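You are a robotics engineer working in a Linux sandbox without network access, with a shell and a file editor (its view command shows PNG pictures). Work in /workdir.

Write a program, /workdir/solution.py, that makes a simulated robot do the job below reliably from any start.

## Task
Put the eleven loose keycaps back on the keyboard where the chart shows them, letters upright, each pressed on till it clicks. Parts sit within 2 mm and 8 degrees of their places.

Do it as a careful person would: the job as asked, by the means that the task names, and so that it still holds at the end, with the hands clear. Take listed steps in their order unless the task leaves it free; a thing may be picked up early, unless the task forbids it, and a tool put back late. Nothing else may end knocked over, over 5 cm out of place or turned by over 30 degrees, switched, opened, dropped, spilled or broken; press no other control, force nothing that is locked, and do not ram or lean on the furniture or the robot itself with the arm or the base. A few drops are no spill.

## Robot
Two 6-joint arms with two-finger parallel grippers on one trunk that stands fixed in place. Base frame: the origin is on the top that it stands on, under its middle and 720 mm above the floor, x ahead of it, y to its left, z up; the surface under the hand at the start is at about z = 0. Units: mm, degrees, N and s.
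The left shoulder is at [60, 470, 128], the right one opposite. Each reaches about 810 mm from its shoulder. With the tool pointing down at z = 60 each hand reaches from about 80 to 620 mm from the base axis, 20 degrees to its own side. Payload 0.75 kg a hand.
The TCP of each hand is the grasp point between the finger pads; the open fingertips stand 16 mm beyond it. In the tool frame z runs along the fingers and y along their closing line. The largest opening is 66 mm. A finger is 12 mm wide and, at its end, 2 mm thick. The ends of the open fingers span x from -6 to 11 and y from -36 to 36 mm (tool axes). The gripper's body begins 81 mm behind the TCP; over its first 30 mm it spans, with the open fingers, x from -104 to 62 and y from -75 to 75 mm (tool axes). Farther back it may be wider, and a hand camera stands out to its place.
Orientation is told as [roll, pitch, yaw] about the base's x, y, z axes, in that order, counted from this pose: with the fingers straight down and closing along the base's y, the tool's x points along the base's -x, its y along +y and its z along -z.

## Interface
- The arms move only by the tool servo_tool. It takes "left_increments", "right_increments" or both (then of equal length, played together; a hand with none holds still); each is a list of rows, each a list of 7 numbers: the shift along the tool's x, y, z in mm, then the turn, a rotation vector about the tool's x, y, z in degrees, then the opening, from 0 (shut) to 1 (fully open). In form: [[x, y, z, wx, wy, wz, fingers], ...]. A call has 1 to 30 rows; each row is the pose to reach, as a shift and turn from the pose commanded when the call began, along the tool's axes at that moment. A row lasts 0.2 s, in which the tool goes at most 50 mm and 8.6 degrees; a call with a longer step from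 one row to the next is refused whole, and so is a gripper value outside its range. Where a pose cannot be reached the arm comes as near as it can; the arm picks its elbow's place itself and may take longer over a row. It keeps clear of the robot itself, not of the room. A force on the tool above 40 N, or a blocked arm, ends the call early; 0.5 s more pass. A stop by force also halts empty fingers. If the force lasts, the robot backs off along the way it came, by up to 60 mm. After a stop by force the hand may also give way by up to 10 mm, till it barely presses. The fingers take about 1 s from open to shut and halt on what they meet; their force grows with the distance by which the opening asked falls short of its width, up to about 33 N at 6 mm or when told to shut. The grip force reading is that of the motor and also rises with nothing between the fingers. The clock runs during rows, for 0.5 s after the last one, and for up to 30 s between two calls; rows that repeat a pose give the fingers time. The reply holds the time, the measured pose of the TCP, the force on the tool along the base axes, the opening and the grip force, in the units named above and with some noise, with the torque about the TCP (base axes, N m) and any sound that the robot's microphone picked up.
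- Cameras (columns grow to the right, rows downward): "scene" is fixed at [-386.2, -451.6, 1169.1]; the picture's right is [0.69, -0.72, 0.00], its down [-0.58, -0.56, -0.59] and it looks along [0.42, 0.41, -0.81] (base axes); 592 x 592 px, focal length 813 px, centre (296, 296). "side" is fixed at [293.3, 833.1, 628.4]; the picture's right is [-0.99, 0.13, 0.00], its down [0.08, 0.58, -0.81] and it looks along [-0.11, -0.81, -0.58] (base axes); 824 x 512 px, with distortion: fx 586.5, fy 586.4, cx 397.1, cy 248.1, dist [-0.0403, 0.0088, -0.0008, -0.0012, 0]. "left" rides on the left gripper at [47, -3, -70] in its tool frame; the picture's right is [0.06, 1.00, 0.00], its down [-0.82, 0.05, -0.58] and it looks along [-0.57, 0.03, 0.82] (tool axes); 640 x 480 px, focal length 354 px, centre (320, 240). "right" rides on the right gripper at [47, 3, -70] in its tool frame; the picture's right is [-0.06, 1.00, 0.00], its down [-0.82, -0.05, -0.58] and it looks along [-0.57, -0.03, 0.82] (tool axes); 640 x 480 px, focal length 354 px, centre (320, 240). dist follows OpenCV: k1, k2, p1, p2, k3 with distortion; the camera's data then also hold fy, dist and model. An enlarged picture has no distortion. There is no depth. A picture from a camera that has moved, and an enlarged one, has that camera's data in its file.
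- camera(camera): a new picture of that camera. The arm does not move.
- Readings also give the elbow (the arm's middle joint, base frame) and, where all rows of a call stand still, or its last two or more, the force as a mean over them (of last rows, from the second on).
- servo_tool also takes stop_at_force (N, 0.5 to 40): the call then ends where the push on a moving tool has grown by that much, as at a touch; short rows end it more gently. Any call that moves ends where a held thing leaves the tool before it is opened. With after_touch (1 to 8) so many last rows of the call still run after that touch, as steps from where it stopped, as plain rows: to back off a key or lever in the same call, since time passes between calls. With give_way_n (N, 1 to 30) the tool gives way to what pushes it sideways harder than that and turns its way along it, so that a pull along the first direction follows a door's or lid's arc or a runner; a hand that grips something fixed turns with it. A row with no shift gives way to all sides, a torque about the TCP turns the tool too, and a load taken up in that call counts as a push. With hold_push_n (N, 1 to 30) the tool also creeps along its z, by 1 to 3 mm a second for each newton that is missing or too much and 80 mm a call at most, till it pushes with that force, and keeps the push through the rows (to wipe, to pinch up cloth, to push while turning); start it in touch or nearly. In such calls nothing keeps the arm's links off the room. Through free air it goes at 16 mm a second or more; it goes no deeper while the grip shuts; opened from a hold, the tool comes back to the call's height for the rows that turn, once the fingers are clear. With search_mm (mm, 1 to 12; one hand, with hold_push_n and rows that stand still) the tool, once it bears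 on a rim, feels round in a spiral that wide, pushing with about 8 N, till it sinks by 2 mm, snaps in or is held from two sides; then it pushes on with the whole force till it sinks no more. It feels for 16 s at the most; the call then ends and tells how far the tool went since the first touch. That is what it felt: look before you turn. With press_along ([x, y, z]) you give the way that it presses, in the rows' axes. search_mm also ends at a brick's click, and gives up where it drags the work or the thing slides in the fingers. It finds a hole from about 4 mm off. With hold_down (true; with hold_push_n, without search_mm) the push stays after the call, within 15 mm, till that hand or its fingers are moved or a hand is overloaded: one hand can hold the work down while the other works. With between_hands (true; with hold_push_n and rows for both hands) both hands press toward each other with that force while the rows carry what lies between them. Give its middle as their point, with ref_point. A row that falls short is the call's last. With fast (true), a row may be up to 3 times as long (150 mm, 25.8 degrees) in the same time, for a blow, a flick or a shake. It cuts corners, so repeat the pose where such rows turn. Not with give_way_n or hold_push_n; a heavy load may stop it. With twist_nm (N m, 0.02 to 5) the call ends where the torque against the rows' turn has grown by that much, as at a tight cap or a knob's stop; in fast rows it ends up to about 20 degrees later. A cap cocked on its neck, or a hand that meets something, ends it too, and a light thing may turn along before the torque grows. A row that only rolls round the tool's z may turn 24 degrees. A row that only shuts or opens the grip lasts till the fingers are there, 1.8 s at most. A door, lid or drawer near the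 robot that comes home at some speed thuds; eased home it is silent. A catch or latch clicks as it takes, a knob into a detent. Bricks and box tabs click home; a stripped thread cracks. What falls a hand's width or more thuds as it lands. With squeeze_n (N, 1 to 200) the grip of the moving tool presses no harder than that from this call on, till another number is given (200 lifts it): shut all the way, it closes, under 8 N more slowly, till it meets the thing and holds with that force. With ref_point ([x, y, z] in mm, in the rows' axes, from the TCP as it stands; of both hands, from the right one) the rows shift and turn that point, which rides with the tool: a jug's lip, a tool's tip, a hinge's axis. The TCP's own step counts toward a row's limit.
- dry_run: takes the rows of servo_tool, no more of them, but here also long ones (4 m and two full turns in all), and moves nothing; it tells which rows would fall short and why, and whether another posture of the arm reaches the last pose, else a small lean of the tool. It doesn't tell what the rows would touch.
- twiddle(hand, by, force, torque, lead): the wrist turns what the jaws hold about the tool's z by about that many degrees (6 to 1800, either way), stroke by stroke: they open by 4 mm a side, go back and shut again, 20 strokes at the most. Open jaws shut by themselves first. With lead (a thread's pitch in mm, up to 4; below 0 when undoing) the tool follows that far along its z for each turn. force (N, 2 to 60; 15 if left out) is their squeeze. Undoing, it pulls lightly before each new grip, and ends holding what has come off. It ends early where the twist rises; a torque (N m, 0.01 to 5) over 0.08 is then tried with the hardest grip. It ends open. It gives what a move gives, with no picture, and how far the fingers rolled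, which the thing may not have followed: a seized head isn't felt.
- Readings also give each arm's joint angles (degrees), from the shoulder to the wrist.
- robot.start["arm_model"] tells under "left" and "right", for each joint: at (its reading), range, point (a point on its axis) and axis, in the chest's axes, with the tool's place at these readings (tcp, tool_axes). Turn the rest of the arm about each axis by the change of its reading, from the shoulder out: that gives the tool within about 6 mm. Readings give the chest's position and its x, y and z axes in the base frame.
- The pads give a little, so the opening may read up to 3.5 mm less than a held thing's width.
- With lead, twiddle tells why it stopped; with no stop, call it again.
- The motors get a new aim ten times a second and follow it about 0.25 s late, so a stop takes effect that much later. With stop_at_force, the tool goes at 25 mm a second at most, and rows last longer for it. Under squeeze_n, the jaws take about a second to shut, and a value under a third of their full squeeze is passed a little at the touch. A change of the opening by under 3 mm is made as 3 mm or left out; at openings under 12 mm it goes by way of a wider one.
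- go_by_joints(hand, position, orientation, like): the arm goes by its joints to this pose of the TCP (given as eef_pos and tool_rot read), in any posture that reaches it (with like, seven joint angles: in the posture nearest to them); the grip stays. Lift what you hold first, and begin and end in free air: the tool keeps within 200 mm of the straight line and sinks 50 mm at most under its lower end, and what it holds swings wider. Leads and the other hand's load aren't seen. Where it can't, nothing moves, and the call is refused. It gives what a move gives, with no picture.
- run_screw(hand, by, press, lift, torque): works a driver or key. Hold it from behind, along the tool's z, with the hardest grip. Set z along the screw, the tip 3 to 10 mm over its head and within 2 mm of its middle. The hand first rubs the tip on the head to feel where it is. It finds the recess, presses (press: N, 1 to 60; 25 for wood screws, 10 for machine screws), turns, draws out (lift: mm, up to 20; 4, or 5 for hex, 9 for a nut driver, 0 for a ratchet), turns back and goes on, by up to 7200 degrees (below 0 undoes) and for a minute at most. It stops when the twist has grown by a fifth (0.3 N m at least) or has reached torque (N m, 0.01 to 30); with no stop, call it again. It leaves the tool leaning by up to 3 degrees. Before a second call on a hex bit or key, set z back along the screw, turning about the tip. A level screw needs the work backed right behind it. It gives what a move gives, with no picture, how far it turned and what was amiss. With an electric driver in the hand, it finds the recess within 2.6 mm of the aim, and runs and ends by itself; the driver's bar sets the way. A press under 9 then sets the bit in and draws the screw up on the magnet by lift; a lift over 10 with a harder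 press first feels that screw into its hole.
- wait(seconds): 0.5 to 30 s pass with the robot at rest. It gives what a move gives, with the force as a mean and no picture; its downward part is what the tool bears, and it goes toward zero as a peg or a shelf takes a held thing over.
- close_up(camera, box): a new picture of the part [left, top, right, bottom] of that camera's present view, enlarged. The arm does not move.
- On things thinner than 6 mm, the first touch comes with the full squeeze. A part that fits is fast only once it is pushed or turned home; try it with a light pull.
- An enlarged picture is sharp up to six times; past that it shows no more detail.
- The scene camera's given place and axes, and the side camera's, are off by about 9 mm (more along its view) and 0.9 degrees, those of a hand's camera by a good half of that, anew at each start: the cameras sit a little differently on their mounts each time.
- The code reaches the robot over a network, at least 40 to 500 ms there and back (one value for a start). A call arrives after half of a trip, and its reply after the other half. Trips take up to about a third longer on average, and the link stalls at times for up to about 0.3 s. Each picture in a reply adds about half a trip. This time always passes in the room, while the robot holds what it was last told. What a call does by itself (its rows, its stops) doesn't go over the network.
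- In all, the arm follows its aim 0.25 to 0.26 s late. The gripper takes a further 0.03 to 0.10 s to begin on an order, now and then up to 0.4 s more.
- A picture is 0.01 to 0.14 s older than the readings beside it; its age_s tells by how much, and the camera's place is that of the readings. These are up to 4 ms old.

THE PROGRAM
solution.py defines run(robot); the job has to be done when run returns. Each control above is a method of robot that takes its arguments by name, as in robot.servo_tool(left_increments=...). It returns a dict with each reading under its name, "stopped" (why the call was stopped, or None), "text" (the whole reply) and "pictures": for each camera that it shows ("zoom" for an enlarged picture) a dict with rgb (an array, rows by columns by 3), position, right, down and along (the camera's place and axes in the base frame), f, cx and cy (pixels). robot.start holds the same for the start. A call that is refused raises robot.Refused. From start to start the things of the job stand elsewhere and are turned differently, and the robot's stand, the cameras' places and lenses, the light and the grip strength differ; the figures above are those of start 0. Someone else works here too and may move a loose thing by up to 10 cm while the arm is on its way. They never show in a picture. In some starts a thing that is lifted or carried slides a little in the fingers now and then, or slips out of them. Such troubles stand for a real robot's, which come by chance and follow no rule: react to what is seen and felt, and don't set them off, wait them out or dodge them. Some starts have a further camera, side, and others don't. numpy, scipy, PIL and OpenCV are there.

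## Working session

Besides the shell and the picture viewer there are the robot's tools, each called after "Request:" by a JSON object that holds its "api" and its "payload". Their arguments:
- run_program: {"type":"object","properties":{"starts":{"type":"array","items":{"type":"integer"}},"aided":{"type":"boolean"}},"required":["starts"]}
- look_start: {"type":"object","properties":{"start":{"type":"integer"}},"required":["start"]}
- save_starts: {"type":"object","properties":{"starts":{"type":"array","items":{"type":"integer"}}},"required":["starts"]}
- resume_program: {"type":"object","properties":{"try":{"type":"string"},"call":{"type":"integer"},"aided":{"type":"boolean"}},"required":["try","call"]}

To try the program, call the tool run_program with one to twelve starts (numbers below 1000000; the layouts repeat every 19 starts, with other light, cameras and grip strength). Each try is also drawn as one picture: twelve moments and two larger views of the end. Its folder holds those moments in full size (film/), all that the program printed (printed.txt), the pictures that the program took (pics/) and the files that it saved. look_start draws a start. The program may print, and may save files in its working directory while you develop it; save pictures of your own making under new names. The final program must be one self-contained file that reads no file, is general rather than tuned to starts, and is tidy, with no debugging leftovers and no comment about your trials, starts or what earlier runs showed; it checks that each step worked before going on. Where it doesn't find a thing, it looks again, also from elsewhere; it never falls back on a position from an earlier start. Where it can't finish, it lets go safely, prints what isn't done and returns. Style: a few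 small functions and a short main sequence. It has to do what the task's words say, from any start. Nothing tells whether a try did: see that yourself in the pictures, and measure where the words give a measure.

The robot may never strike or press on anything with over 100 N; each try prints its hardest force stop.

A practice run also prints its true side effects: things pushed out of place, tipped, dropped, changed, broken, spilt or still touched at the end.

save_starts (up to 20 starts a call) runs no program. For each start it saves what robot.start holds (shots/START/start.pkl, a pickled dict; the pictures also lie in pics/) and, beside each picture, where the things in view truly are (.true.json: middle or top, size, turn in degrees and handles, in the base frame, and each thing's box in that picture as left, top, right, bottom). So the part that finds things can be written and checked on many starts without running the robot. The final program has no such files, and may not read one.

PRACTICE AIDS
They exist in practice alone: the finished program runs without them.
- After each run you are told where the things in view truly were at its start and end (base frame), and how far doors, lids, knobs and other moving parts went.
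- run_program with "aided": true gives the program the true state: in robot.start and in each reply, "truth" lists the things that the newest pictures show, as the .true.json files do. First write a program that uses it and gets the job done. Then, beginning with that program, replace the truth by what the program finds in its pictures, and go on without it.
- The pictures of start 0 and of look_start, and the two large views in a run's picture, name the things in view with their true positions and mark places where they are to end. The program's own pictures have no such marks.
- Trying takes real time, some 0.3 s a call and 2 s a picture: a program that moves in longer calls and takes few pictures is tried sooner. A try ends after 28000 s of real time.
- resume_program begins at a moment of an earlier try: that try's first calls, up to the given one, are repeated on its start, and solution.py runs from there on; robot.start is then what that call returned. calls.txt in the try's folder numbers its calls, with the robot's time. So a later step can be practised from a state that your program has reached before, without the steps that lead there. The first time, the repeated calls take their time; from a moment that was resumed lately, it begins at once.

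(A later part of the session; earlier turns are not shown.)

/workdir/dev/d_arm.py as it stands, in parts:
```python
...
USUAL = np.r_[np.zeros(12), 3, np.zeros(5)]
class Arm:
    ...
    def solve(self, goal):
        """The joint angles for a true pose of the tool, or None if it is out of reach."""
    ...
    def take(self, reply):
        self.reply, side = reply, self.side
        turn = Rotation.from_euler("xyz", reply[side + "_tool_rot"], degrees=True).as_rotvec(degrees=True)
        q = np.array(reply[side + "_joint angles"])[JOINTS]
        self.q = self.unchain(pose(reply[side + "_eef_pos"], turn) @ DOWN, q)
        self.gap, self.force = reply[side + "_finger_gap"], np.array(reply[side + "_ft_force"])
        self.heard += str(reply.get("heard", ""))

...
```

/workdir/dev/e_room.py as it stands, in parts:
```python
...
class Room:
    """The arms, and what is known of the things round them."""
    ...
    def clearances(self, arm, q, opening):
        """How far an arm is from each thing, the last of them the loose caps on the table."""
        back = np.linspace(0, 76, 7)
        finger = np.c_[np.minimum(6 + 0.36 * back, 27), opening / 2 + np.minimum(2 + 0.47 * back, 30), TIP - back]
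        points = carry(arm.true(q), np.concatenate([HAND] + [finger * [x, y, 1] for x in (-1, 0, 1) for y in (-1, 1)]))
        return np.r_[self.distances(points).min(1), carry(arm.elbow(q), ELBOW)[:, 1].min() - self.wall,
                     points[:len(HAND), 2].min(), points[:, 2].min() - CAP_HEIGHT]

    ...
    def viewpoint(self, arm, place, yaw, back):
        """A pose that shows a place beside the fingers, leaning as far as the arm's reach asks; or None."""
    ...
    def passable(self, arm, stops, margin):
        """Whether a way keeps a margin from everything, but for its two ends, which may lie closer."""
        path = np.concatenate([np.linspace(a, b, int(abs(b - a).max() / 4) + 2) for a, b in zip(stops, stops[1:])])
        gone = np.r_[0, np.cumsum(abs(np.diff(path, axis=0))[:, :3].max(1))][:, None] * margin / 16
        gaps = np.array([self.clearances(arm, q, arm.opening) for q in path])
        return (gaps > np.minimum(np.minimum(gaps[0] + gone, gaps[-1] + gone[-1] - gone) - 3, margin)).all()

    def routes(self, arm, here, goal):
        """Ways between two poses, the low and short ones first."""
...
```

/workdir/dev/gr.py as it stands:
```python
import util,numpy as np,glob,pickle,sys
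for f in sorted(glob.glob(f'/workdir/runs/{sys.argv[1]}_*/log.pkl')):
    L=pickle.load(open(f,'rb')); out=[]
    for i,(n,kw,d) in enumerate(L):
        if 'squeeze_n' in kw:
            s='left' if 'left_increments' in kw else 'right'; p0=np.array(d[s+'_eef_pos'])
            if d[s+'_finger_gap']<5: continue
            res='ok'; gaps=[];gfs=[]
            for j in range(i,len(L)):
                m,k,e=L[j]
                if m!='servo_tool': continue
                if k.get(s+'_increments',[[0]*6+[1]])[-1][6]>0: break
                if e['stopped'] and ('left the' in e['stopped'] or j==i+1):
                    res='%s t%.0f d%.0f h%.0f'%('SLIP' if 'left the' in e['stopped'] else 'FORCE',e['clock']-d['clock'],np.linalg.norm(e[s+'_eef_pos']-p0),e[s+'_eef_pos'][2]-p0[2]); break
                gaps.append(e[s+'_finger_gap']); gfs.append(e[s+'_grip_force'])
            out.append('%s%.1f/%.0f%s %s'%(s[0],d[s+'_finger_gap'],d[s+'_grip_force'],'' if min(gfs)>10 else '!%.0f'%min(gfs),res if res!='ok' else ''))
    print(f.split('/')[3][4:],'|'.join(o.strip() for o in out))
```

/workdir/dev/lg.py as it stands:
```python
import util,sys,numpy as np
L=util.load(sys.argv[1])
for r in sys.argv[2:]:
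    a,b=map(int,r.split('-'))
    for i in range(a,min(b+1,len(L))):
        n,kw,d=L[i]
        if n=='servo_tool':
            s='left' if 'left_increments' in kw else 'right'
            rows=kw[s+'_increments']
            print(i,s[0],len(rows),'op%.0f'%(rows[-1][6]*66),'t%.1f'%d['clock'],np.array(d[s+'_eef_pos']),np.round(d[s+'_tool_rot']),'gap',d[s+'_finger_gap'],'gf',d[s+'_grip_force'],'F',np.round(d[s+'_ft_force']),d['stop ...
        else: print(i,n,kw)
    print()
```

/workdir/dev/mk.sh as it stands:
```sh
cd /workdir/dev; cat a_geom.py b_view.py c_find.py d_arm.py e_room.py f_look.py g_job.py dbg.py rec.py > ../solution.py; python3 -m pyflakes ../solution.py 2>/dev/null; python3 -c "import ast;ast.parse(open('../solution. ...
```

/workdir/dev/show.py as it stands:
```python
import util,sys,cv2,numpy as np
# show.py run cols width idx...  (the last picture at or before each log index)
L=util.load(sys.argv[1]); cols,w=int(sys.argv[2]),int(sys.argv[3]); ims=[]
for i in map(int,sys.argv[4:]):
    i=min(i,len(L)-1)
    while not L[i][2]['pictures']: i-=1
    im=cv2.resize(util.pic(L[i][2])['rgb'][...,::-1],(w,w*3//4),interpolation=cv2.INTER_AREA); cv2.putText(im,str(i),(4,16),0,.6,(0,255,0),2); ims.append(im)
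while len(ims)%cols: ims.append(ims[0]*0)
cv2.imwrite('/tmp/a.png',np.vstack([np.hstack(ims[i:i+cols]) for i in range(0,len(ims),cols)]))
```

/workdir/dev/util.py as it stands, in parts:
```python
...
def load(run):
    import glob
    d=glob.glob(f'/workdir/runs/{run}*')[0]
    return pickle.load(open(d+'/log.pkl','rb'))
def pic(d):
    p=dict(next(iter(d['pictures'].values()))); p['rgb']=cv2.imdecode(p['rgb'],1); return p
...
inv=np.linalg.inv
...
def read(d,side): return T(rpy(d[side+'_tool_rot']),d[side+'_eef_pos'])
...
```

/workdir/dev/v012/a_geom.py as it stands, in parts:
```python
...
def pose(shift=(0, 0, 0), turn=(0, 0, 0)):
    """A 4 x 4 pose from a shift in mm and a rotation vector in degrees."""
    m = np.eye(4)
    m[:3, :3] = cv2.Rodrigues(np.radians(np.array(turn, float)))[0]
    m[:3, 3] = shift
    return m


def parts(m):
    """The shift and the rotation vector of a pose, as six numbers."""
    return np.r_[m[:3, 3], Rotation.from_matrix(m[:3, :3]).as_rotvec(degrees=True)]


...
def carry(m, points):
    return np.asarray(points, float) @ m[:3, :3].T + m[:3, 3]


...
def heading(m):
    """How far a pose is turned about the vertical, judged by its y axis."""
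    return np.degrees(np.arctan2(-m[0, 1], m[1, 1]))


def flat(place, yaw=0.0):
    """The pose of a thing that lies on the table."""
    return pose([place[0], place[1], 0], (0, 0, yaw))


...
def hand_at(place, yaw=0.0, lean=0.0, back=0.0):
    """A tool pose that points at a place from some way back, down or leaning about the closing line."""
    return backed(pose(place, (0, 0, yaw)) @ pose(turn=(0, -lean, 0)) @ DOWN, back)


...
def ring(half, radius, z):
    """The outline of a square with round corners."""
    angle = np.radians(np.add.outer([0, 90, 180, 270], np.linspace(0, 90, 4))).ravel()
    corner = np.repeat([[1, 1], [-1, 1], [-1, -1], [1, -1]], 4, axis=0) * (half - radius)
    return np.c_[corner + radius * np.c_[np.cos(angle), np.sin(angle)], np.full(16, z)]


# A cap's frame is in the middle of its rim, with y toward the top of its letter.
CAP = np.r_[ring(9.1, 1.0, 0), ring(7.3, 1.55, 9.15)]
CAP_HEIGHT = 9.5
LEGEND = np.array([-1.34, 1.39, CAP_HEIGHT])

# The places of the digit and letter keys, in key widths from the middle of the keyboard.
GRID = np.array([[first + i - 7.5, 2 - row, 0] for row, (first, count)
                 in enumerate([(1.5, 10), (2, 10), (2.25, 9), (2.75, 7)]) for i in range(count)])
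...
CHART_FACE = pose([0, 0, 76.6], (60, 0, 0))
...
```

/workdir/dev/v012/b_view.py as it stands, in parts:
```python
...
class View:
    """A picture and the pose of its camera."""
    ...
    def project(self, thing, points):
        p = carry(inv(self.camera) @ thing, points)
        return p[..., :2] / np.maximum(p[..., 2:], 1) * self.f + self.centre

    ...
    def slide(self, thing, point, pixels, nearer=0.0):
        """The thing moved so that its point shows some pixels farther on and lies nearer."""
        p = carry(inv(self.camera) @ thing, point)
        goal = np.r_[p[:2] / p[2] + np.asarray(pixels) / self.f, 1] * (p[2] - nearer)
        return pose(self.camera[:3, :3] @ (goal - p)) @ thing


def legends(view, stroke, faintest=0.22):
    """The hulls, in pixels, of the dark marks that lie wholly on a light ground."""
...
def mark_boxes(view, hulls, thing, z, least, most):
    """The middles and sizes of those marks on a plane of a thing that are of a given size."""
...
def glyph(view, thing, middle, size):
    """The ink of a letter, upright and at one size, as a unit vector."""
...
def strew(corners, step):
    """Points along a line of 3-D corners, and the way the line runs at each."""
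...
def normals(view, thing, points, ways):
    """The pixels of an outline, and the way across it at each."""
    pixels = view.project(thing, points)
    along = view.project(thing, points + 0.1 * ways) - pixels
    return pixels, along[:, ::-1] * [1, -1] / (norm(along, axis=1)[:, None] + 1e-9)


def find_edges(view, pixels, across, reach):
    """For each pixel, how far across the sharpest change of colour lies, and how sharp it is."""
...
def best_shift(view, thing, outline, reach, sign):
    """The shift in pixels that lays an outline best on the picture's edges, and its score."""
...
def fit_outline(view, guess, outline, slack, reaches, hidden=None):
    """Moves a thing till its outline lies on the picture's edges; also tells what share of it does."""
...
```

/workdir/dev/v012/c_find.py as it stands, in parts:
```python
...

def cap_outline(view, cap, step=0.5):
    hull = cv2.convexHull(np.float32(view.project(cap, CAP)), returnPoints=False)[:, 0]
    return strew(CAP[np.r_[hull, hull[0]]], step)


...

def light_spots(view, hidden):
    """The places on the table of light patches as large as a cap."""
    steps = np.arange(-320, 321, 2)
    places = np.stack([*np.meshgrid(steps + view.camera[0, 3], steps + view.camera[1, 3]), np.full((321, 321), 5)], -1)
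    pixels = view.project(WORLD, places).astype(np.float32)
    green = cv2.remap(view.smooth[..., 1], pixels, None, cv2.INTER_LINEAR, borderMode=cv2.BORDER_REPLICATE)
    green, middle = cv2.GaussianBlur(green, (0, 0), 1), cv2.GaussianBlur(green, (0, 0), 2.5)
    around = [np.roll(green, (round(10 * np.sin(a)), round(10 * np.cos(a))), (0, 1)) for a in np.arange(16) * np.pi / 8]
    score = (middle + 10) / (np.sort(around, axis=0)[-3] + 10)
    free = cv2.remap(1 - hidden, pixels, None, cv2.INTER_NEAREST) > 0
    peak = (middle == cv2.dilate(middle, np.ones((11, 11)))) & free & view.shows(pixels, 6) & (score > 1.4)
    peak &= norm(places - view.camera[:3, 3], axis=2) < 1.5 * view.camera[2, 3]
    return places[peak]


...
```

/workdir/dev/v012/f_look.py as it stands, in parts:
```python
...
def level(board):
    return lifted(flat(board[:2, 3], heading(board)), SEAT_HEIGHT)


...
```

```bash
cd /workdir/dev; python3 lg.py 014_start27 214-224 270-284 466-473 | cut -c1-170; python3 show.py 014_start27 3 480 220 462 276 279 282 284; grep -n 'spots\|TROUBLE\|^cap\|relay' ../runs/014_start27/out.txt | cut -c1-100
```

```text
214 l 1 op0 t319.7 [334.1 257.   19.3] [  1.  -2. -44.] gap 16.7 gf 6.0 F [ 2. -1.  1.]   {'squeeze_n': 8}
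215 l 2 op0 t320.7 [332.3 258.3  28.9] [  0.  -1. -44.] gap 16.7 gf 5.8 F [ 1. -1. -4.]   
216 close_up {'camera': 'left', 'box': [188, 96, 408, 261]}
217 l 12 op0 t324.2 [241.  135.7  79.6] [-2. -1. -0.] gap 16.7 gf 5.8 F [-1.  2.  1.]   
218 l 3 op0 t325.4 [242.4 129.8  60.7] [-2. -1. -0.] gap 16.7 gf 5.4 F [ 0. -0.  2.]   
219 l 1 op0 t326.2 [240.3 132.6  55.7] [-2. -1. -1.] gap 16.7 gf 5.5 F [-1. -0.  2.]   
220 camera {'camera': 'left'}
221 l 4 op0 t327.9 [239.9 135.2  77.1] [-1. -0. -1.] gap 16.7 gf 6.0 F [ 0. -1. -4.]   
222 l 5 op0 t329.7 [228.3 242.2  51.5] [-2. -2. -1.] gap 16.7 gf 5.5 F [-0. -0.  1.]   
223 l 4 op0 t331.2 [229.6 244.5  24.1] [-1. -1. -1.] gap 16.7 gf 5.5 F [-0. -2.  3.]   
224 l 2 op0 t332.3 [229.9 243.7  19.3] [-2. -1. -1.] gap 16.7 gf 5.9 F [-0. -0.  5.]   

270 l 1 op0 t380.6 [261.2 100.2  53.3] [-2. -1.  0.] gap 0.0 gf 7.2 F [0. 0. 2.]   
271 l 1 op0 t381.5 [262.  100.7  50. ] [-2. -1.  0.] gap 0.0 gf 7.0 F [-0.  2.  5.]   
272 l 1 op0 t382.3 [261.8 100.8  49.7] [-2. -1.  0.] gap 0.0 gf 7.3 F [ 0. -1. 10.]   
273 l 1 op0 t383.1 [261.9 101.   48.8] [-2. -1.  0.] gap 0.0 gf 7.5 F [-1. -1. 11.]  snap 
274 l 1 op0 t384.0 [261.4 102.3  48.8] [-1. -1.  0.] gap 0.0 gf 7.3 F [-2.  2. -1.]   
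275 l 3 op0 t385.2 [260.1 104.   65.5] [-0. -0.  0.] gap 0.0 gf 7.1 F [ 0. -1. -3.]   
276 l 6 op66 t387.1 [138.5  66.5 106.2] [-0. -0. -0.] gap 66.0 gf 0.0 F [ 0. -2. -3.]   
277 close_up {'camera': 'left', 'box': [184, 0, 416, 174]}
278 l 14 op66 t390.8 [126.3  77.1 112.6] [-1.  2. 90.] gap 66.0 gf 0.0 F [ 1. -6. -0.]   
279 close_up {'camera': 'left', 'box': [203, 0, 426, 168]}
280 l 25 op66 t396.8 [122.1  69.6 114.2] [  2. -11. -90.] gap 66.0 gf 0.0 F [ 1. -7.  1.]   
281 close_up {'camera': 'left', 'box': [196, 0, 419, 167]}
282 l 24 op66 t403.2 [112.7  70.  118.1] [  2.   2. 160.] gap 66.0 gf 0.1 F [ 0.  5. -2.]   
283 close_up {'camera': 'left', 'box': [204, 0, 420, 162]}
284 l 30 op66 t411.1 [173.6 127.2 184.5] [ -0.  -8. -65.] gap 66.0 gf 0.1 F [ 0. -0. -3.]   

466 l 1 op0 t626.5 [229.4 245.1  18.9] [-1. -1. -0.] gap 17.0 gf 6.9 F [ 1. -0.  3.]   
467 l 1 op28 t627.5 [229.5 245.2  18.6] [-1. -1. -0.] gap 28.2 gf 0.1 F [ 0. -0.  3.]   
468 l 4 op28 t629.0 [227.  246.9  41.4] [-1. -0. -0.] gap 28.2 gf 0.0 F [ 0.  0. -4.]   
469 l 9 op66 t631.6 [135.8  61.6 115.2] [-2. -1.  0.] gap 66.0 gf 0.1 F [-2.  5. -1.]   
470 close_up {'camera': 'left', 'box': [197, 0, 417, 165]}
471 l 14 op66 t635.4 [125.7  70.8 109.8] [-1.  2. 90.] gap 66.0 gf 0.0 F [ 1. -6. -1.]   
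472 close_up {'camera': 'left', 'box': [204, 0, 429, 169]}

5:spots 11 11 619
6:cap F [138.26 -326.92 -0.35 -102.95] [1. 0.84]
7:relay right [120. 0. 180.]
21:cap K [54.94 128.86 1.8 143.94] [1. 0.72]
33:cap G [192.91 300.34 1.48 -63.69] [0.99 0.87]
46:cap A [324.98 263.07 1.32 -133.81] [1. 0.49]
51:TROUBLE the keyboard is not where it was 221 [232. 139. 54.] 16.7
52:spots 8 8 619
53:cap E [412. 359.4 0.99 -39.97] [0.99 0.82]
65:TROUBLE no cap could be read at [123. 71.] 284 [115. 76. 117.] 66.0
66:spots 7 7 619
67:cap Q [194.87 -238.85 1.23 -40.27] [0.99 0.6 ]
68:relay right [120. 0. -90.]
71:TROUBLE stopped in row 8 (right hand): the held thing left the tool; the commanded pose is now th
72:spots 7 7 619
73:cap C [298.95 -203.36 0.08 89.57] [1. 0.74]
86:cap Y [244.22 -157.14 0.3 -116.44] [1. 0.33]
100:cap B [70.82 -35.31 -1.03 -130.73] [1. 0.78]
101:relay left [120. 0. -90.]
115:cap A [222.87 250.29 0.78 -90.62] [1. 0.49]
120:TROUBLE the keyboard is not where it was 463 [234. 140. 53.] 17.0
121:spots 4 4 619
122:TROUBLE the left hand has no clear way to [119. 77. 115.] 473 [124. 74. 108.] 66.0
```

View /tmp/a.png

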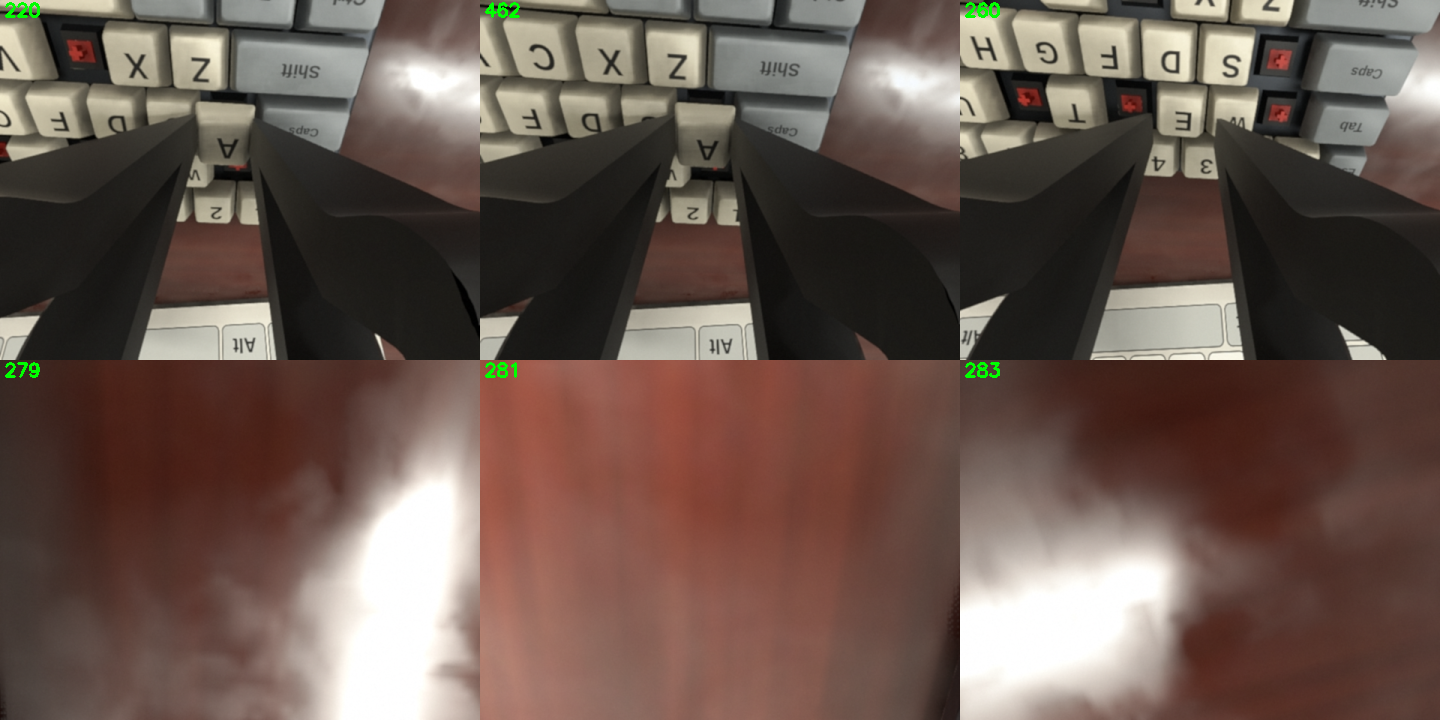

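```bash
cd /workdir/dev; head -4 ../runs/014_start27/out.txt; cat replay.py v1.py; cat > p3.py <<'E'
import util,pickle,sys
for f in ('a_geom','b_view','c_find','d_arm','e_room','f_look','g_job'): exec(open(f+'.py').read())
L=util.load('014_start27')
class R: pass
r=R(); r.start=pickle.load(open('/workdir/shots/8/start.pkl','rb')); room=Room(r); arm=room.arms[0]
import re
m=re.search(r'arm \d+ \[.*?\] \[(.*?)\]',open('../runs/014_start27/out.txt').read()); arm.errors=USUAL.copy(); arm.errors[:6]=np.array(m.group(1).split(),float)
arm.take(L[471][2]); room.board=level(flat([242,40],-90)); room.chart=flat([462,51],-81)@CHART_FACE; room.depth=619; room.working=[arm]
N='far side pole footL footR kb chart elbow table tips'.split(); print(N)
print(arm.q.round(),arm.range.T,room.clearances(arm,arm.q,66).round())
goal=hand_at([82,115,256])
for goal in (room.viewpoint(arm,np.array([110,70,0]),0,260),room.viewpoint(arm,np.array([123,71,5]),-90,110)):
  print('goal',parts(goal),arm.solve(goal).round())
  for route in list(room.routes(arm,arm.tool,goal))[:22]:
    st=[arm.solve(t) for t in route]
    if any(q is None for q in st): print('none',[q is None for q in st]); continue
    st=[arm.q]+st; path=np.concatenate([np.linspace(a,b,20) for a,b in zip(st,st[1:])]); print(np.min([room.clearances(arm,q,66) for q in path],0).round(),room.passable(arm,st,5))
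E
python3 p3.py
```

```text
mount 1 1.0
arm 6 [233.73 40.5 -90.09] [0. -0.03 0.27 0.16 1.67 -0.03] 11
mount 1 0.99
arm 6 [233.96 39.97 -90.07] [0.03 -0.03 -0.08 -0.04 2.43 -1.07] 11
"""replay(run) re-runs a run's own solution.py on its log; gives the vision calls as (name, log index, args, result)."""
import util,glob,os,pickle,cv2,numpy as np
class Fake:
    def __init__(s,L):
        s.L=L; s.i=0; s.start=s.un(L[0][2]); s.log=[0]
    class Refused(Exception): pass
    def un(s,d):
        d=dict(d); d['pictures']={c:dict(p,rgb=cv2.imdecode(p['rgb'],1)) for c,p in d['pictures'].items()}; return d
    def __getattr__(s,name):
        def g(**kw):
            s.i+=1; s.log.append(0)
            if s.i>=len(s.L) or s.L[s.i][0]!=name: raise SystemExit(f'diverged at {s.i}')
            return s.un(s.L[s.i][2])
        return g
def replay(run,names=('find_cap','find_keyboard','light_spots')):
    d=glob.glob(f'/workdir/runs/{run}*')[0]; L=pickle.load(open(d+'/log.pkl','rb'))
    ns={}; cwd=os.getcwd(); os.chdir('/tmp'); exec(open(d+'/solution.py').read(),ns); os.chdir(cwd)
    robot=Fake(L); calls=[]
    def wrap(n,f):
        def g(view,*a,**k):
            r=f(view,*a,**k); calls.append((n,robot.i,view.camera.copy(),a,k,r and tuple(r) if n!='light_spots' else r)); return r
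        return g
    for n in names: ns[n]=wrap(n,ns[n])
    try: ns['body'](robot)
    except SystemExit as e: print(e)
    return L,calls
if __name__=='__main__':
    import sys
    L,calls=replay(sys.argv[1]); pickle.dump(calls,open(glob.glob(f'/workdir/runs/{sys.argv[1]}*')[0]+'/vision.pkl','wb')); print(len(calls))
import util,pickle,glob,sys,time
for f in ('a_geom','b_view','c_find'): exec(open(f+'.py').read())
d=glob.glob(f'/workdir/runs/{sys.argv[1]}*')[0]; L=util.load(sys.argv[1]); n=0
for name,i,cam,a,k,r in pickle.load(open(d+'/vision.pkl','rb')):
    v=View(util.pic(L[i][2]),cam)
    if name=='light_spots': continue
    t=time.time(); s=globals()[name](v,*a,**k); t=time.time()-t; n+=1
    if (s is None)!=(r is None): print(name,i,'now',s and parts(inv(a[0])@s.pose),'before',r is not None)
    elif s is None: print(name,i,'none')
    elif abs(parts(inv(s.pose)@r[0])).max()>.3 or (name=='find_keyboard' and (s.lettered!=r[1] or s.bare!=r[2])): print(name,i,parts(inv(s.pose)@r[0]),(s.lettered-r[1],r[1]-s.lettered) if name=='find_keyboard' else '')
print(n)
['far', 'side', 'pole', 'footL', 'footR', 'kb', 'chart', 'elbow', 'table', 'tips']
[ 81.  11.  99.  -1.  68. 171.] [[-175. -104.    2. -175. -105. -175.]
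 [ 175.   70.  178.  175.  126.  175.]] [419. 582.  21. 190. 381.  61. 263. 918. 168.  83.]
goal [ 81.81 114.76 255.56  -0.   178.09 -15.46] [86. -7. 93. -1. 82. 86.]
none [True, False, False]
none [True, True, False, False, False]
none [True, False, False]
none [True, True, False, False, False]
none [True, False, False]
none [True, True, False, False, False]
none [True, False, False]
none [True, True, False, False, False]
none [True, False, False]
none [True, True, False, False, False]
none [True, False, False, False]
none [True, False, False, False]
none [True, False, False, False]
none [True, False, False, False]
none [True, False, False, False]
none [True, False, False, False]
none [True, False, False, False]
none [True, False, False, False]
none [True, False, False, False]
none [True, False, False, False]
none [True, False, False, False]
none [True, False, False, False]
goal [120.    81.1  114.86 121.4  121.4   -8.83] [ 81.   5. 107.  -0.  57.  -9.]
none [True, False, False]
none [True, True, False, False, False]
none [True, False, False]
none [True, True, False, False, False]
none [True, False, False]
none [True, True, False, False, False]
none [True, False, False]
none [True, True, False, False, False]
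none [True, False, False]
none [True, True, False, False, False]
none [True, False, False, False]
none [True, False, False, False]
none [True, False, False, False]
none [True, False, False, False]
none [True, False, False, False]
none [True, False, False, False]
none [True, False, False, False]
none [True, False, False, False]
none [True, False, False, False]
none [True, False, False, False]
none [True, False, False, False]
none [True, False, False, False]
```

```bash
cd /workdir/dev; python3 gr.py 012 | tr '|' '\n' | grep 'SLIP\|FORCE\|start' | tr '\n' '|' | cut -c1-2500; echo; python3 lg.py 014_start36 66-70 | cut -c1-150;  python3 lg.py 014_start27 309-313 | cut -c1-150
```

```text
start20 l15.5/15|start21 r14.1/16|l15.6/14 SLIP t3 d42 h35|l14.1/15 SLIP t7 d342 h60|r14.5/16 SLIP t7 d189 h65|l14.3/15 SLIP t8 d182 h47|r15.4/14 SLIP t4 d110 h72|start22 l14.6/14 SLIP t4 d33 h30|l14.6/15 SLIP t25 d163 h32|start23 l14.6/14|start26 l15.2/14|l13.3/15 SLIP t4 d64 h61|start27 r16.7/16|l16.3/15 SLIP t7 d221 h89|start30 l14.5/14|start31 r13.7/13 SLIP t2 d7 h6|r14.4/12 SLIP t2 d13 h13|r13.2/15 SLIP t2 d8 h7|r13.2/14 SLIP t2 d8 h8|r15.8/16 FORCE t1 d2 h2|r15.4/15 SLIP t5 d88 h33|start32 l15.3/16|start35 r14.9/15|l15.8/14 FORCE t1 d1 h1|l13.9/14 SLIP t5 d175 h59|start36 l14.6/17|l13.2/14 SLIP t2 d7 h6|r14.6/13 SLIP t5 d263 h59|r14.6/13 SLIP t1 d10 h9|start37 l15.4/14|r14.6/13 SLIP t5 d191 h51|

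66 l 1 op0 t142.5 [255.5 200.2  17.1] [  -2.    4. -174.] gap 15.7 gf 7.5 F [ 3. -3.  0.]   {'squeeze_n': 8}
67 l 2 op0 t143.6 [254.2 202.5  26.7] [  -2.    4. -174.] gap 15.7 gf 7.3 F [ 1. -0. -3.]   
68 close_up {'camera': 'left', 'box': [231, 127, 410, 261]}
69 l 25 op0 t150.8 [349.5   5.5  77. ] [ 3. -4. -1.] gap 0.0 gf 13.3 F [-4.  6. -2.] stopped in row 25 (left hand): the held thing left the tool; the 
70 l 8 op66 t154.1 [325.1 102.  246.7] [-5. -9.  0.] gap 65.8 gf 0.0 F [ 2. -5.  2.]   

309 r 1 op0 t446.7 [ 201.2 -230.6   18.7] [ 0. -2. 49.] gap 16.7 gf 6.3 F [ 0. -0.  1.]   {'squeeze_n': 8}
310 r 3 op0 t448.0 [ 199.7 -231.8   30. ] [ 1. -2. 49.] gap 16.7 gf 6.4 F [-0.  1. -5.]   
311 close_up {'camera': 'right', 'box': [235, 120, 436, 270]}
312 r 13 op0 t451.1 [ 186.6 -100.2   92.6] [ 1. -1. 22.] gap 0.0 gf 0.0 F [-0. -1. -0.] stopped in row 8 (right hand): the held thing left the tool; t
313 r 8 op66 t454.2 [224.6 -63.1 261.2] [ 2. -1. -1.] gap 66.0 gf 0.0 F [-3. -6. -4.]   
```

```bash
cd /workdir/dev; for r in 012_start21 012_start31 012_start35 012_start37 012_start26 014_start36 014_start27; do [ -f ../runs/$r/vision.pkl ] || echo $r; done | xargs -P2 -I{} timeout 280 python3 replay.py {}; cat > t20.py <<'E'
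import util,pickle,glob,numpy as np,cv2
out=[]
for run in '012_start21 012_start31 012_start35 012_start37 012_start26 014_start36 014_start27'.split():
    try: calls=pickle.load(open(f'../runs/{run}/vision.pkl','rb'))
    except Exception as e: print(run,e); continue
    L=util.load(run); seen=[]
    for name,i,cam,a,k,r in calls:
        if name=='find_cap' and a[1]==22 and r is None:
            p=a[0][:3,3]; T=[t for t in L[i][2].get('truth',[]) if t['name']=='keycap' and np.linalg.norm(np.array(t['centre'][:2])-p[:2])<35]
            key=(str([(t['centre'],t['yaw'],t['tilt']) for t in T]),round(np.degrees(np.arctan2(cam[1,0],cam[0,0]))/20))
            if key in seen: continue
            seen.append(key); out.append((run,i,util.pic(L[i][2]),cam,a[0],a[3],T)); print(len(out)-1,run,i,p[:2].round(),key[0])
pickle.dump(out,open('tipped.pkl','wb'))
E
python3 t20.py
```

```text
129
220
148
165
113
149
0 012_start21 354 [342. 296.] [([338.0, 290.0, 8.0], 0.0, 104)]
1 012_start21 356 [342. 296.] [([338.0, 290.0, 8.0], 0.0, 104)]
2 012_start21 358 [342. 296.] [([338.0, 290.0, 8.0], 0.0, 104)]
3 012_start21 360 [342. 296.] [([338.0, 290.0, 8.0], 0.0, 104)]
4 012_start21 365 [266. 140.] []
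5 012_start21 367 [266. 140.] []
6 012_start21 369 [266. 140.] []
7 012_start21 371 [266. 140.] []
8 012_start35 307 [185.  55.] [([185.0, 55.0, 8.0], -45.0, 104)]
9 012_start35 309 [185.  55.] [([185.0, 55.0, 8.0], -45.0, 104)]
10 012_start35 311 [185.  55.] [([185.0, 55.0, 8.0], -45.0, 104)]
11 012_start35 313 [185.  55.] [([185.0, 55.0, 8.0], -45.0, 104)]
12 012_start37 692 [ 430. -214.] [([435.0, -215.0, 8.0], 77.0, 104)]
13 012_start37 694 [ 430. -214.] [([435.0, -215.0, 8.0], 77.0, 104)]
14 012_start37 696 [ 430. -214.] [([435.0, -215.0, 8.0], 77.0, 104)]
15 012_start37 698 [ 430. -214.] [([435.0, -215.0, 8.0], 77.0, 104)]
16 014_start36 587 [ 59. -19.] []
17 014_start36 589 [ 59. -19.] []
18 014_start36 591 [ 59. -19.] []
014_start27 [Errno 2] No such file or directory: '../runs/014_start27/vision.pkl'Traceback (most recent call last):
  File "/workdir/dev/replay.py", line 29, in <module>
    L,calls=replay(sys.argv[1]); pickle.dump(calls,open(glob.glob(f'/workdir/runs/{sys.argv[1]}*')[0]+'/vision.pkl','wb')); print(len(calls))
            ~~~~~~^^^^^^^^^^^^^
  File "/workdir/dev/replay.py", line 24, in replay
    try: ns['body'](robot)
         ~~~~~~~~~~^^^^^^^
  File "<string>", line 1061, in body
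  File "<string>", line 1038, in fit_caps
  File "<string>", line 844, in survey
  File "<string>", line 829, in look_for_caps
  File "<string>", line 726, in travel
Trouble: the left hand has no clear way to [ 82. 115. 256.]
```

```bash
cd /workdir/dev; python3 - <<'E'
import pickle,cv2,numpy as np
D=pickle.load(open('tipped.pkl','rb')); ims=[]
for k in (0,1,2,3,8,9,10,11,12,13,14,15,4,16,17,18):
    im=cv2.resize(D[k][2]['rgb'][...,::-1],(320,240),interpolation=cv2.INTER_AREA); cv2.putText(im,str(k),(4,16),0,.6,(0,255,0),2); ims.append(im)
cv2.imwrite('/tmp/a.png',np.vstack([np.hstack(ims[i:i+4]) for i in range(0,16,4)]))
E
```

```text
(no output)
```

View /tmp/a.png

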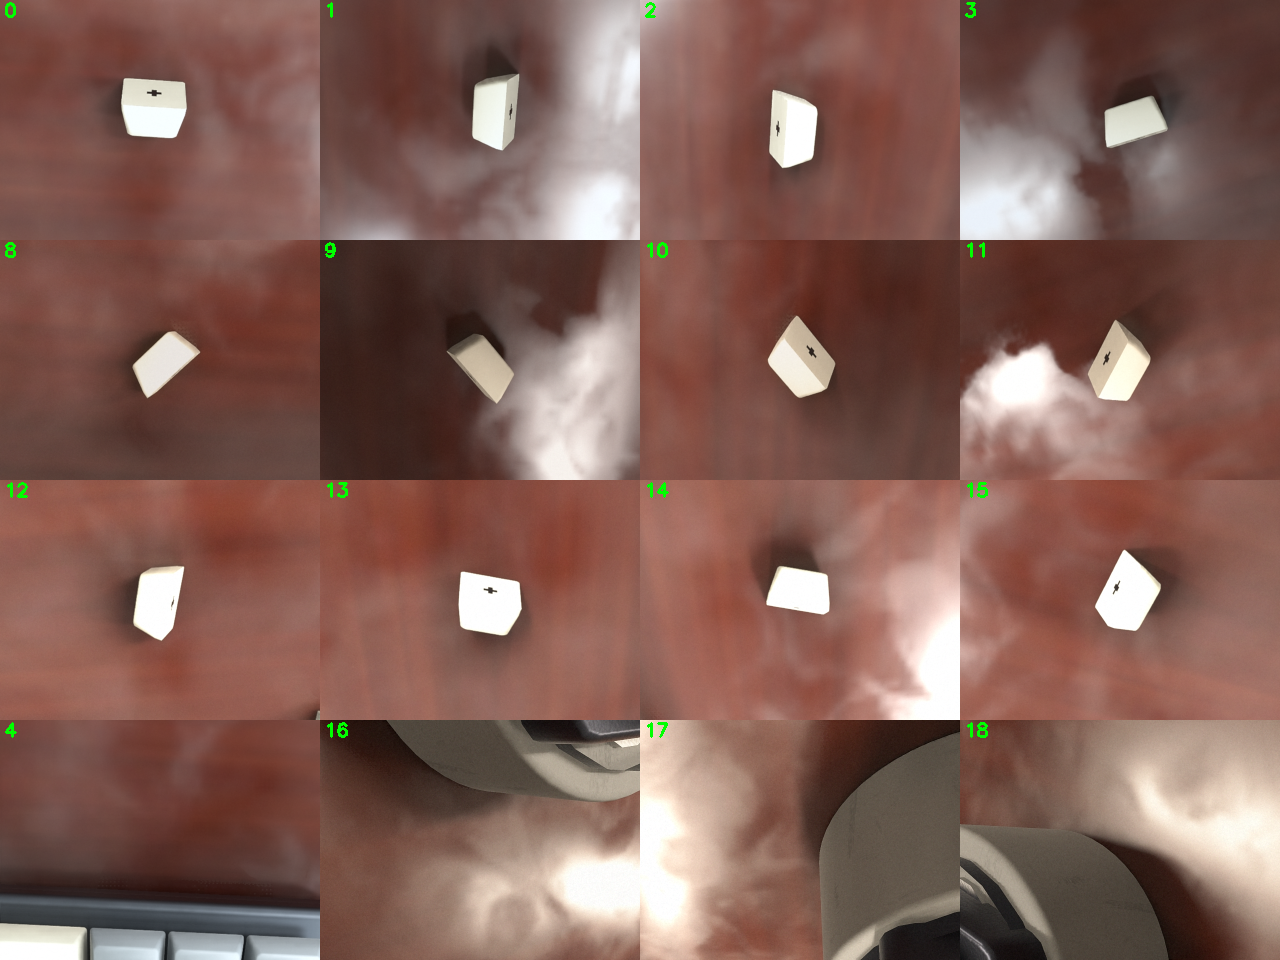

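```bash
cd /workdir/dev; python3 - <<'E'
def sub(f,a,b):
    s=open(f).read(); assert s.count(a)==1,(f,a,s.count(a)); open(f,'w').write(s.replace(a,b))
sub('a_geom.py','''# A cap's frame is in the middle''','''def rolled(shape, angle):
    """The pose that turns a shape about y and lays it on the origin."""
    points = carry(pose(turn=(0, angle, 0)), shape)
    low, high = points.min(0), points.max(0)
    return pose([-(low[0] + high[0]) / 2, 0, -low[2]], (0, angle, 0))


# A cap's frame is in the middle''')
sub('a_geom.py','''LEGEND = np.array([-1.34, 1.39, CAP_HEIGHT])
''','''LEGEND = np.array([-1.34, 1.39, CAP_HEIGHT])
# A cap that has tipped lies on a wall, with its top toward x, or on its top.
ON_WALL, ON_TOP = (carry(rolled(CAP, angle), CAP) for angle in (103, 180))
''')
s=open('c_find.py').read()
a=s.index('def cap_outline'); b=s.index('def light_spots')
s=s[:a]+'''# A cap in a picture: a level frame, its shape in that frame and, if it is letter up, the letter's middle, size and glyph.
Cap = namedtuple("Cap", "pose shape legend size glyph", defaults=(CAP, None, None, None))


def cap_outline(view, thing, shape, step=0.5):
    hull = cv2.convexHull(np.float32(view.project(thing, shape)), returnPoints=False)[:, 0]
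    return strew(shape[np.r_[hull, hull[0]]], step)


def turned(thing, shape, span, step):
    return [Cap(thing @ flat((0, 0), turn), shape) for turn in range(0, span, step)]


def find_outline(view, guesses, within, hidden):
    """The cap, within some mm of one of the guesses, whose outline lies best on the picture's edges; or None."""
    scale, fits = view.scale(guesses[0].pose), []
    shifts, scores = zip(*[best_shift(view, g.pose, cap_outline(view, g.pose, g.shape, 2), within * scale, -1)
                           for g in guesses])
    for i in np.argsort(scores)[-4:]:
        shape, reaches = guesses[i].shape, np.maximum(np.array([0.9, 0.6, 0.35, 0.25]) * scale, 2)
        thing, quality = fit_outline(view, view.slide(guesses[i].pose, [0, 0, 0], shifts[i]),
                                     lambda t: cap_outline(view, t, shape), [9, 9, 9, 0.1, 0.1, 9], reaches, hidden)
        fits.append((quality, Cap(thing, shape)))
    quality, cap = max(fits, key=lambda fit: fit[0])
    QUAL.append([(round(q, 2), int(c.shape[:, 2].max()), round(heading(c.pose))) for q, c in fits])
    return cap if quality > 0.6 else None


def find_legend(view, hulls, thing, within):
    """The middle and the size, in a cap's frame, of the letter that is nearest to the cap; or None."""
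    middles, sizes = mark_boxes(view, hulls, thing, CAP_HEIGHT, 4.0, 9.5)
    gaps = norm(middles[:, :2], axis=1)
    return (middles[gaps.argmin()], sizes[gaps.argmin()]) if (gaps < within).any() else None


def find_upright(view, guess, within, hidden):
    """Finds a cap, letter up, within some mm of a guess; its turn is taken from the guess if that has a legend."""
    hulls = legends(view, 2.6 * view.scale(guess.pose))
    letter = find_legend(view, hulls, guess.pose, within + 2)
    if letter is None:
        return None
    if guess.legend is None:
        cap = find_outline(view, turned(guess.pose @ flat(letter[0]), CAP, 90, 6), 3, hidden)
    else:
        cap = find_outline(view, [Cap(guess.pose @ pose(letter[0] - guess.legend))], 0.5, hidden)
    letter = cap and find_legend(view, hulls, cap.pose, 3)
    if letter is None:
        return None
    upright = max(turned(cap.pose, CAP, 360, 90), key=lambda c: carry(inv(cap.pose) @ c.pose, LEGEND) @ letter[0]).pose
    letter = find_legend(view, hulls, upright, 3)
    return letter and Cap(upright, CAP, *letter, glyph(view, upright, *letter))


def find_tipped(view, guess, within, hidden):
    """Finds a cap that does not lie letter up; None if there is none, or if it is letter up after all."""
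    guesses = turned(guess.pose, ON_WALL, 360, 12) + turned(guess.pose, ON_TOP, 90, 9) + turned(guess.pose, CAP, 90, 9)
    cap = find_outline(view, guesses, within, hidden)
    return cap if cap and cap.shape is not CAP else None


'''+s[b:]
open('c_find.py','w').write(s)
E
echo "QUAL=[]" >> dbg.py
cat > t21.py <<'E'
import util,pickle,time
for f in ('a_geom','b_view','c_find'): exec(open(f+'.py').read())
QUAL=[]
for k,(run,i,p,cam,guess,hid,T) in enumerate(pickle.load(open('tipped.pkl','rb'))):
    v=View(p,cam); t=time.time(); QUAL.clear(); u=find_upright(v,Cap(guess),22,hid); c=find_tipped(v,Cap(guess),22,hid)
    print(k,u is not None,c and parts(c.pose)[[0,1,2,5]],QUAL,round(time.time()-t,1))
E
python3 t21.py | sed 's/np.float64//g'
```

```text
0 False [338.16 293.5    0.86   0.16] [[((0.18), 9, 74), ((0.18), 9, 0), ((0.26), 9, 15), ((0.25), 9, 9)], [((0.79), 18, 0), ((0.33), 9, 0), ((0.81), 18, 1), ((0.81), 18, 0)]] 1.9
1 False [338.24 293.19   1.47  -1.06] [[((0.19), 9, 12), ((0.27), 9, 90), ((0.25), 9, 0), ((0.27), 9, 0)], [((0.47), 18, -143), ((0.66), 18, 2), ((0.5), 18, -180), ((0.7), 18, -1)]] 1.9
2 False [338.45 293.67   1.45   0.79] [[((0.28), 9, 78), ((0.28), 9, 79), ((0.33), 9, 0), ((0.3), 9, 90)], [((0.31), 18, 148), ((0.7), 18, -1), ((0.78), 18, 1), ((0.81), 18, 1)]] 1.9
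3 False [339.29 293.35   2.68   0.47] [[((0.36), 9, 3), ((0.48), 9, 90), ((0.37), 9, 3), ((0.47), 9, 0)], [((0.49), 18, -19), ((0.41), 18, -11), ((0.47), 9, 0), ((0.85), 18, 0)]] 1.7
4 False None [[((0.3), 18, -171), ((0.21), 18, -156), ((0.25), 9, 1), ((0.43), 18, -179)]] 1.7
5 False None [[((0.2), 18, -119), ((0.31), 18, -133), ((0.3), 18, -144), ((0.12), 18, -64)]] 2.1
6 False None [[((0.35), 18, -179), ((0.21), 18, 61), ((0.09), 18, 80), ((0.14), 18, 77)]] 1.8
7 False [ 257.13  162.58   19.68 -151.25] [[((0.41), 18, 1), ((0.62), 18, -147), ((0.25), 18, 6), ((0.72), 18, -151)]] 1.7
8 False [ 183.21   55.91    4.01 -135.94] [[((0.39), 18, 66), ((0.35), 18, 45), ((0.79), 18, -136), ((0.79), 18, -136)]] 1.7
9 False [ 184.48   54.83    3.86 -134.6 ] [[((0.51), 18, -108), ((0.53), 18, -118), ((0.68), 18, -135), ((0.67), 18, -134)]] 1.6
10 False [ 184.32   56.59    1.93 -134.7 ] [[((0.85), 18, -135), ((0.49), 18, -144), ((0.83), 18, -135), ((0.82), 18, -135)]] 1.8
11 False [ 184.95   56.06    1.52 -134.88] [[((0.18), 9, 33), ((0.19), 9, 79), ((0.22), 9, 7), ((0.19), 9, 11)], [((0.71), 18, -133), ((0.4), 18, 122), ((0.82), 18, -135), ((0.82), 18, -135)]] 1.6
12 False [ 430.18 -214.61    0.46 -103.38] [[((0.38), 18, 135), ((0.46), 18, 119), ((0.71), 18, -103), ((0.71), 18, -103)]] 1.7
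13 False [ 431.02 -213.75    0.12 -102.43] [[((0.16), 9, -4), ((0.13), 9, 14), ((0.12), 9, 18), ((0.19), 9, 6)], [((0.74), 18, -101), ((0.3), 9, 85), ((0.84), 18, -102), ((0.83), 18, -102)]] 1.6
14 False [ 431.13 -215.23    0.64 -100.59] [[((0.46), 9, 78), ((0.45), 18, -73), ((0.61), 18, -100), ((0.61), 18, -101)]] 1.7
15 False [ 431.68 -213.8    -0.24 -101.41] [[((0.62), 18, -98), ((0.41), 18, 157), ((0.74), 18, -101), ((0.71), 18, -101)]] 1.5
16 False None [[((0.35), 18, -11), ((0.46), 18, -38), ((0.38), 18, -23), ((0.59), 18, -30)]] 1.7
17 False None [[((0.41), 18, 93), ((0.42), 18, -90), ((0.35), 18, -31), ((0.38), 18, -25)]] 1.6
18 False None [[((0.45), 18, 2), ((0.31), 9, 72), ((0.42), 18, -14), ((0.48), 18, 10)]] 1.8
```

```bash
cd /workdir/dev; cat > t22.py <<'E'
import util,pickle,time
for f in ('a_geom','b_view','c_find'): exec(open(f+'.py').read())
QUAL=[]; ims=[]; D=pickle.load(open('tipped.pkl','rb'))
for k in (0,1,2,3,8,9,10,11,12,13,14,15):
    run,i,p,cam,guess,hid,T=D[k]
    v=View(p,cam); c=find_tipped(v,Cap(guess),22,hid); px=v.project(c.pose,cap_outline(v,c.pose,c.shape,1)[0]); m=px.mean(0).astype(int)
    im=cv2.resize(p['rgb'][m[1]-85:m[1]+85,m[0]-85:m[0]+85,::-1],None,fx=2,fy=2,interpolation=cv2.INTER_CUBIC)
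    for x in ((px-m+85+.5)*2-.5).round().astype(int): cv2.circle(im,tuple(map(int,x)),1,(255,0,0),-1)
    ims.append(im)
cv2.imwrite('/tmp/a.png',np.vstack([np.hstack(ims[i:i+4]) for i in range(0,12,4)]))
E
python3 t22.py
```

```text
(no output)
```

View /tmp/a.png

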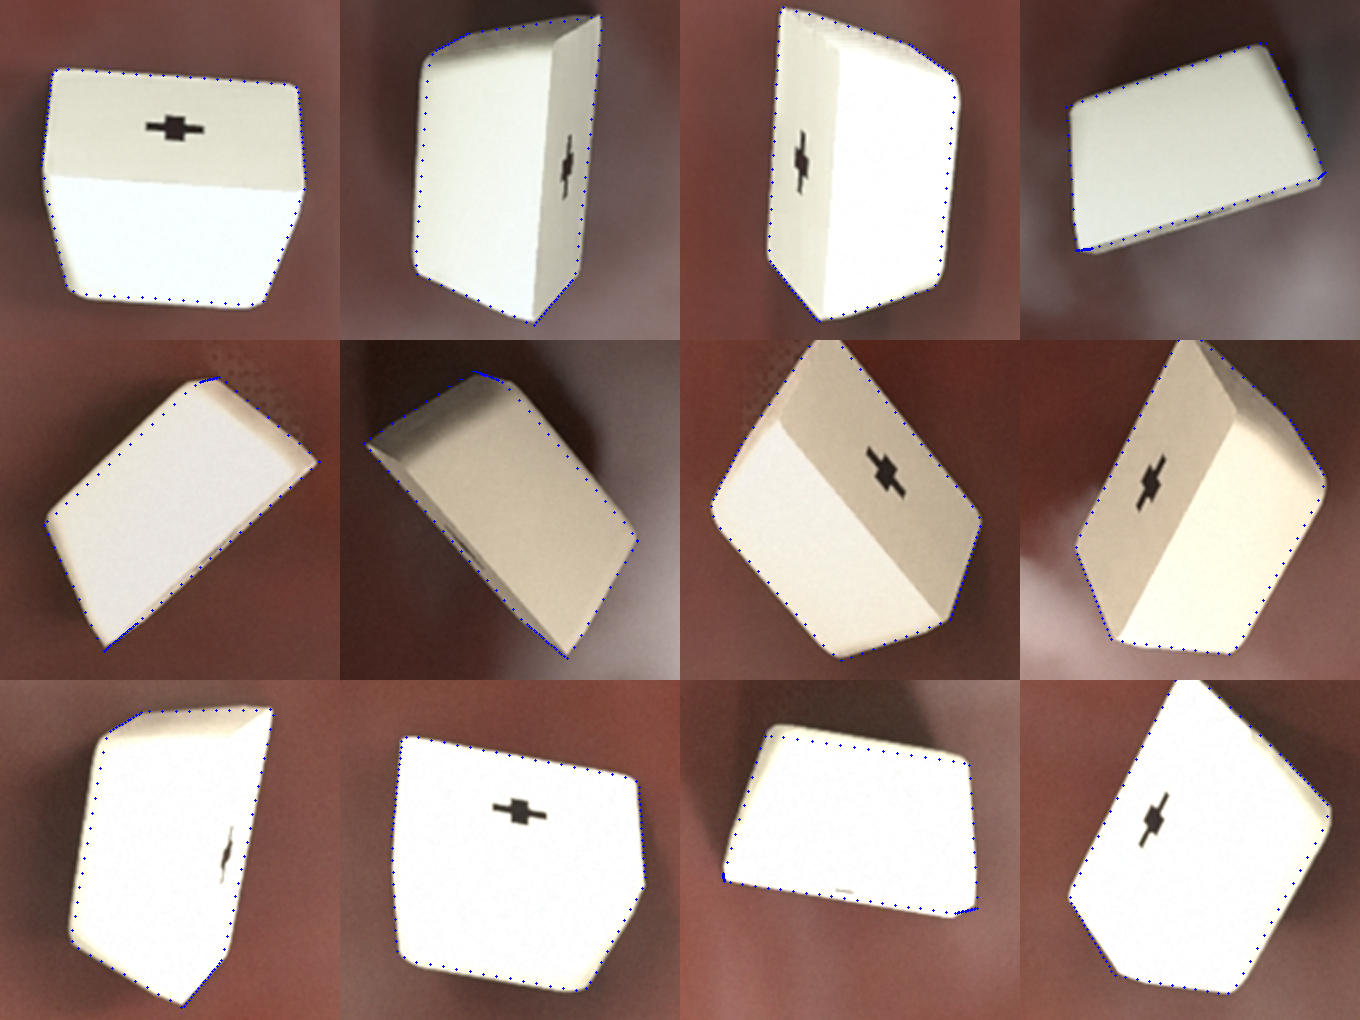

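```bash
cd /workdir/dev; cat > t23.py <<'E'
import util,pickle,time
from scipy.optimize import minimize
for f in ('a_geom','b_view','c_find'): exec(open(f+'.py').read())
QUAL=[]; D=pickle.load(open('tipped.pkl','rb')); V=[]
for k in (0,1,2,3,8,9,10,11,12,13,14,15):
    run,i,p,cam,guess,hid,T=D[k]; v=View(p,cam); V.append((v,find_tipped(v,Cap(guess),22,hid).pose))
def score(shape):
    out=[]
    for v,P in V:
        t,q=fit_outline(v,P,lambda t:cap_outline(v,t,shape),[9,9,9,.1,.1,9],[5,3,2,2]); px,ac=normals(v,t,*cap_outline(v,t,shape)); o,s=find_edges(v,px,ac,3)
        out.append((q,np.mean(np.minimum(o**2,4))**.5,t[2,3]))
    return np.array(out)
for name,c in [('old',CAP)]+[((h,z),np.r_[ring(9.1,1,0),ring(h,1.55,z)]) for h in (6.8,7.0,7.2) for z in (9.5,9.8,10.1)]+[(('3',h,z),np.r_[CAP,ring(h,1.5,z)]) for h in (6.0,6.6) for z in (9.6,9.9)]:
    print(name,*[score(carry(rolled(c,a),c)).mean(0) for a in (102,104)])
E
python3 t23.py
```

```text
old [0.67 1.18 2.02] [0.87 0.76 0.9 ]
(6.8, 9.5) [0.74 1.06 5.71] [0.84 0.85 2.26]
(6.8, 9.8) [0.74 1.04 3.46] [ 0.8   0.95 -0.41]
(6.8, 10.1) [0.77 1.01 0.3 ] [ 0.7   1.08 -2.55]
(7.0, 9.5) [0.75 1.04 4.63] [0.88 0.74 1.13]
(7.0, 9.8) [0.78 0.97 2.68] [ 0.8   0.9  -1.32]
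(7.0, 10.1) [ 0.77  0.99 -0.5 ] [ 0.73  1.06 -2.64]
(7.2, 9.5) [0.74 1.05 1.97] [ 0.93  0.63 -0.05]
(7.2, 9.8) [0.79 0.96 1.07] [ 0.85  0.83 -2.48]
(7.2, 10.1) [ 0.77  0.99 -1.5 ] [ 0.75  1.01 -4.25]
('3', 6.0, 9.6) [0.69 1.12 2.  ] [0.96 0.59 0.84]
('3', 6.0, 9.9) [0.77 1.   2.28] [0.93 0.62 0.07]
('3', 6.6, 9.6) [0.74 1.05 2.03] [0.98 0.49 0.53]
('3', 6.6, 9.9) [0.84 0.86 2.1 ] [ 0.9   0.69 -1.07]
```

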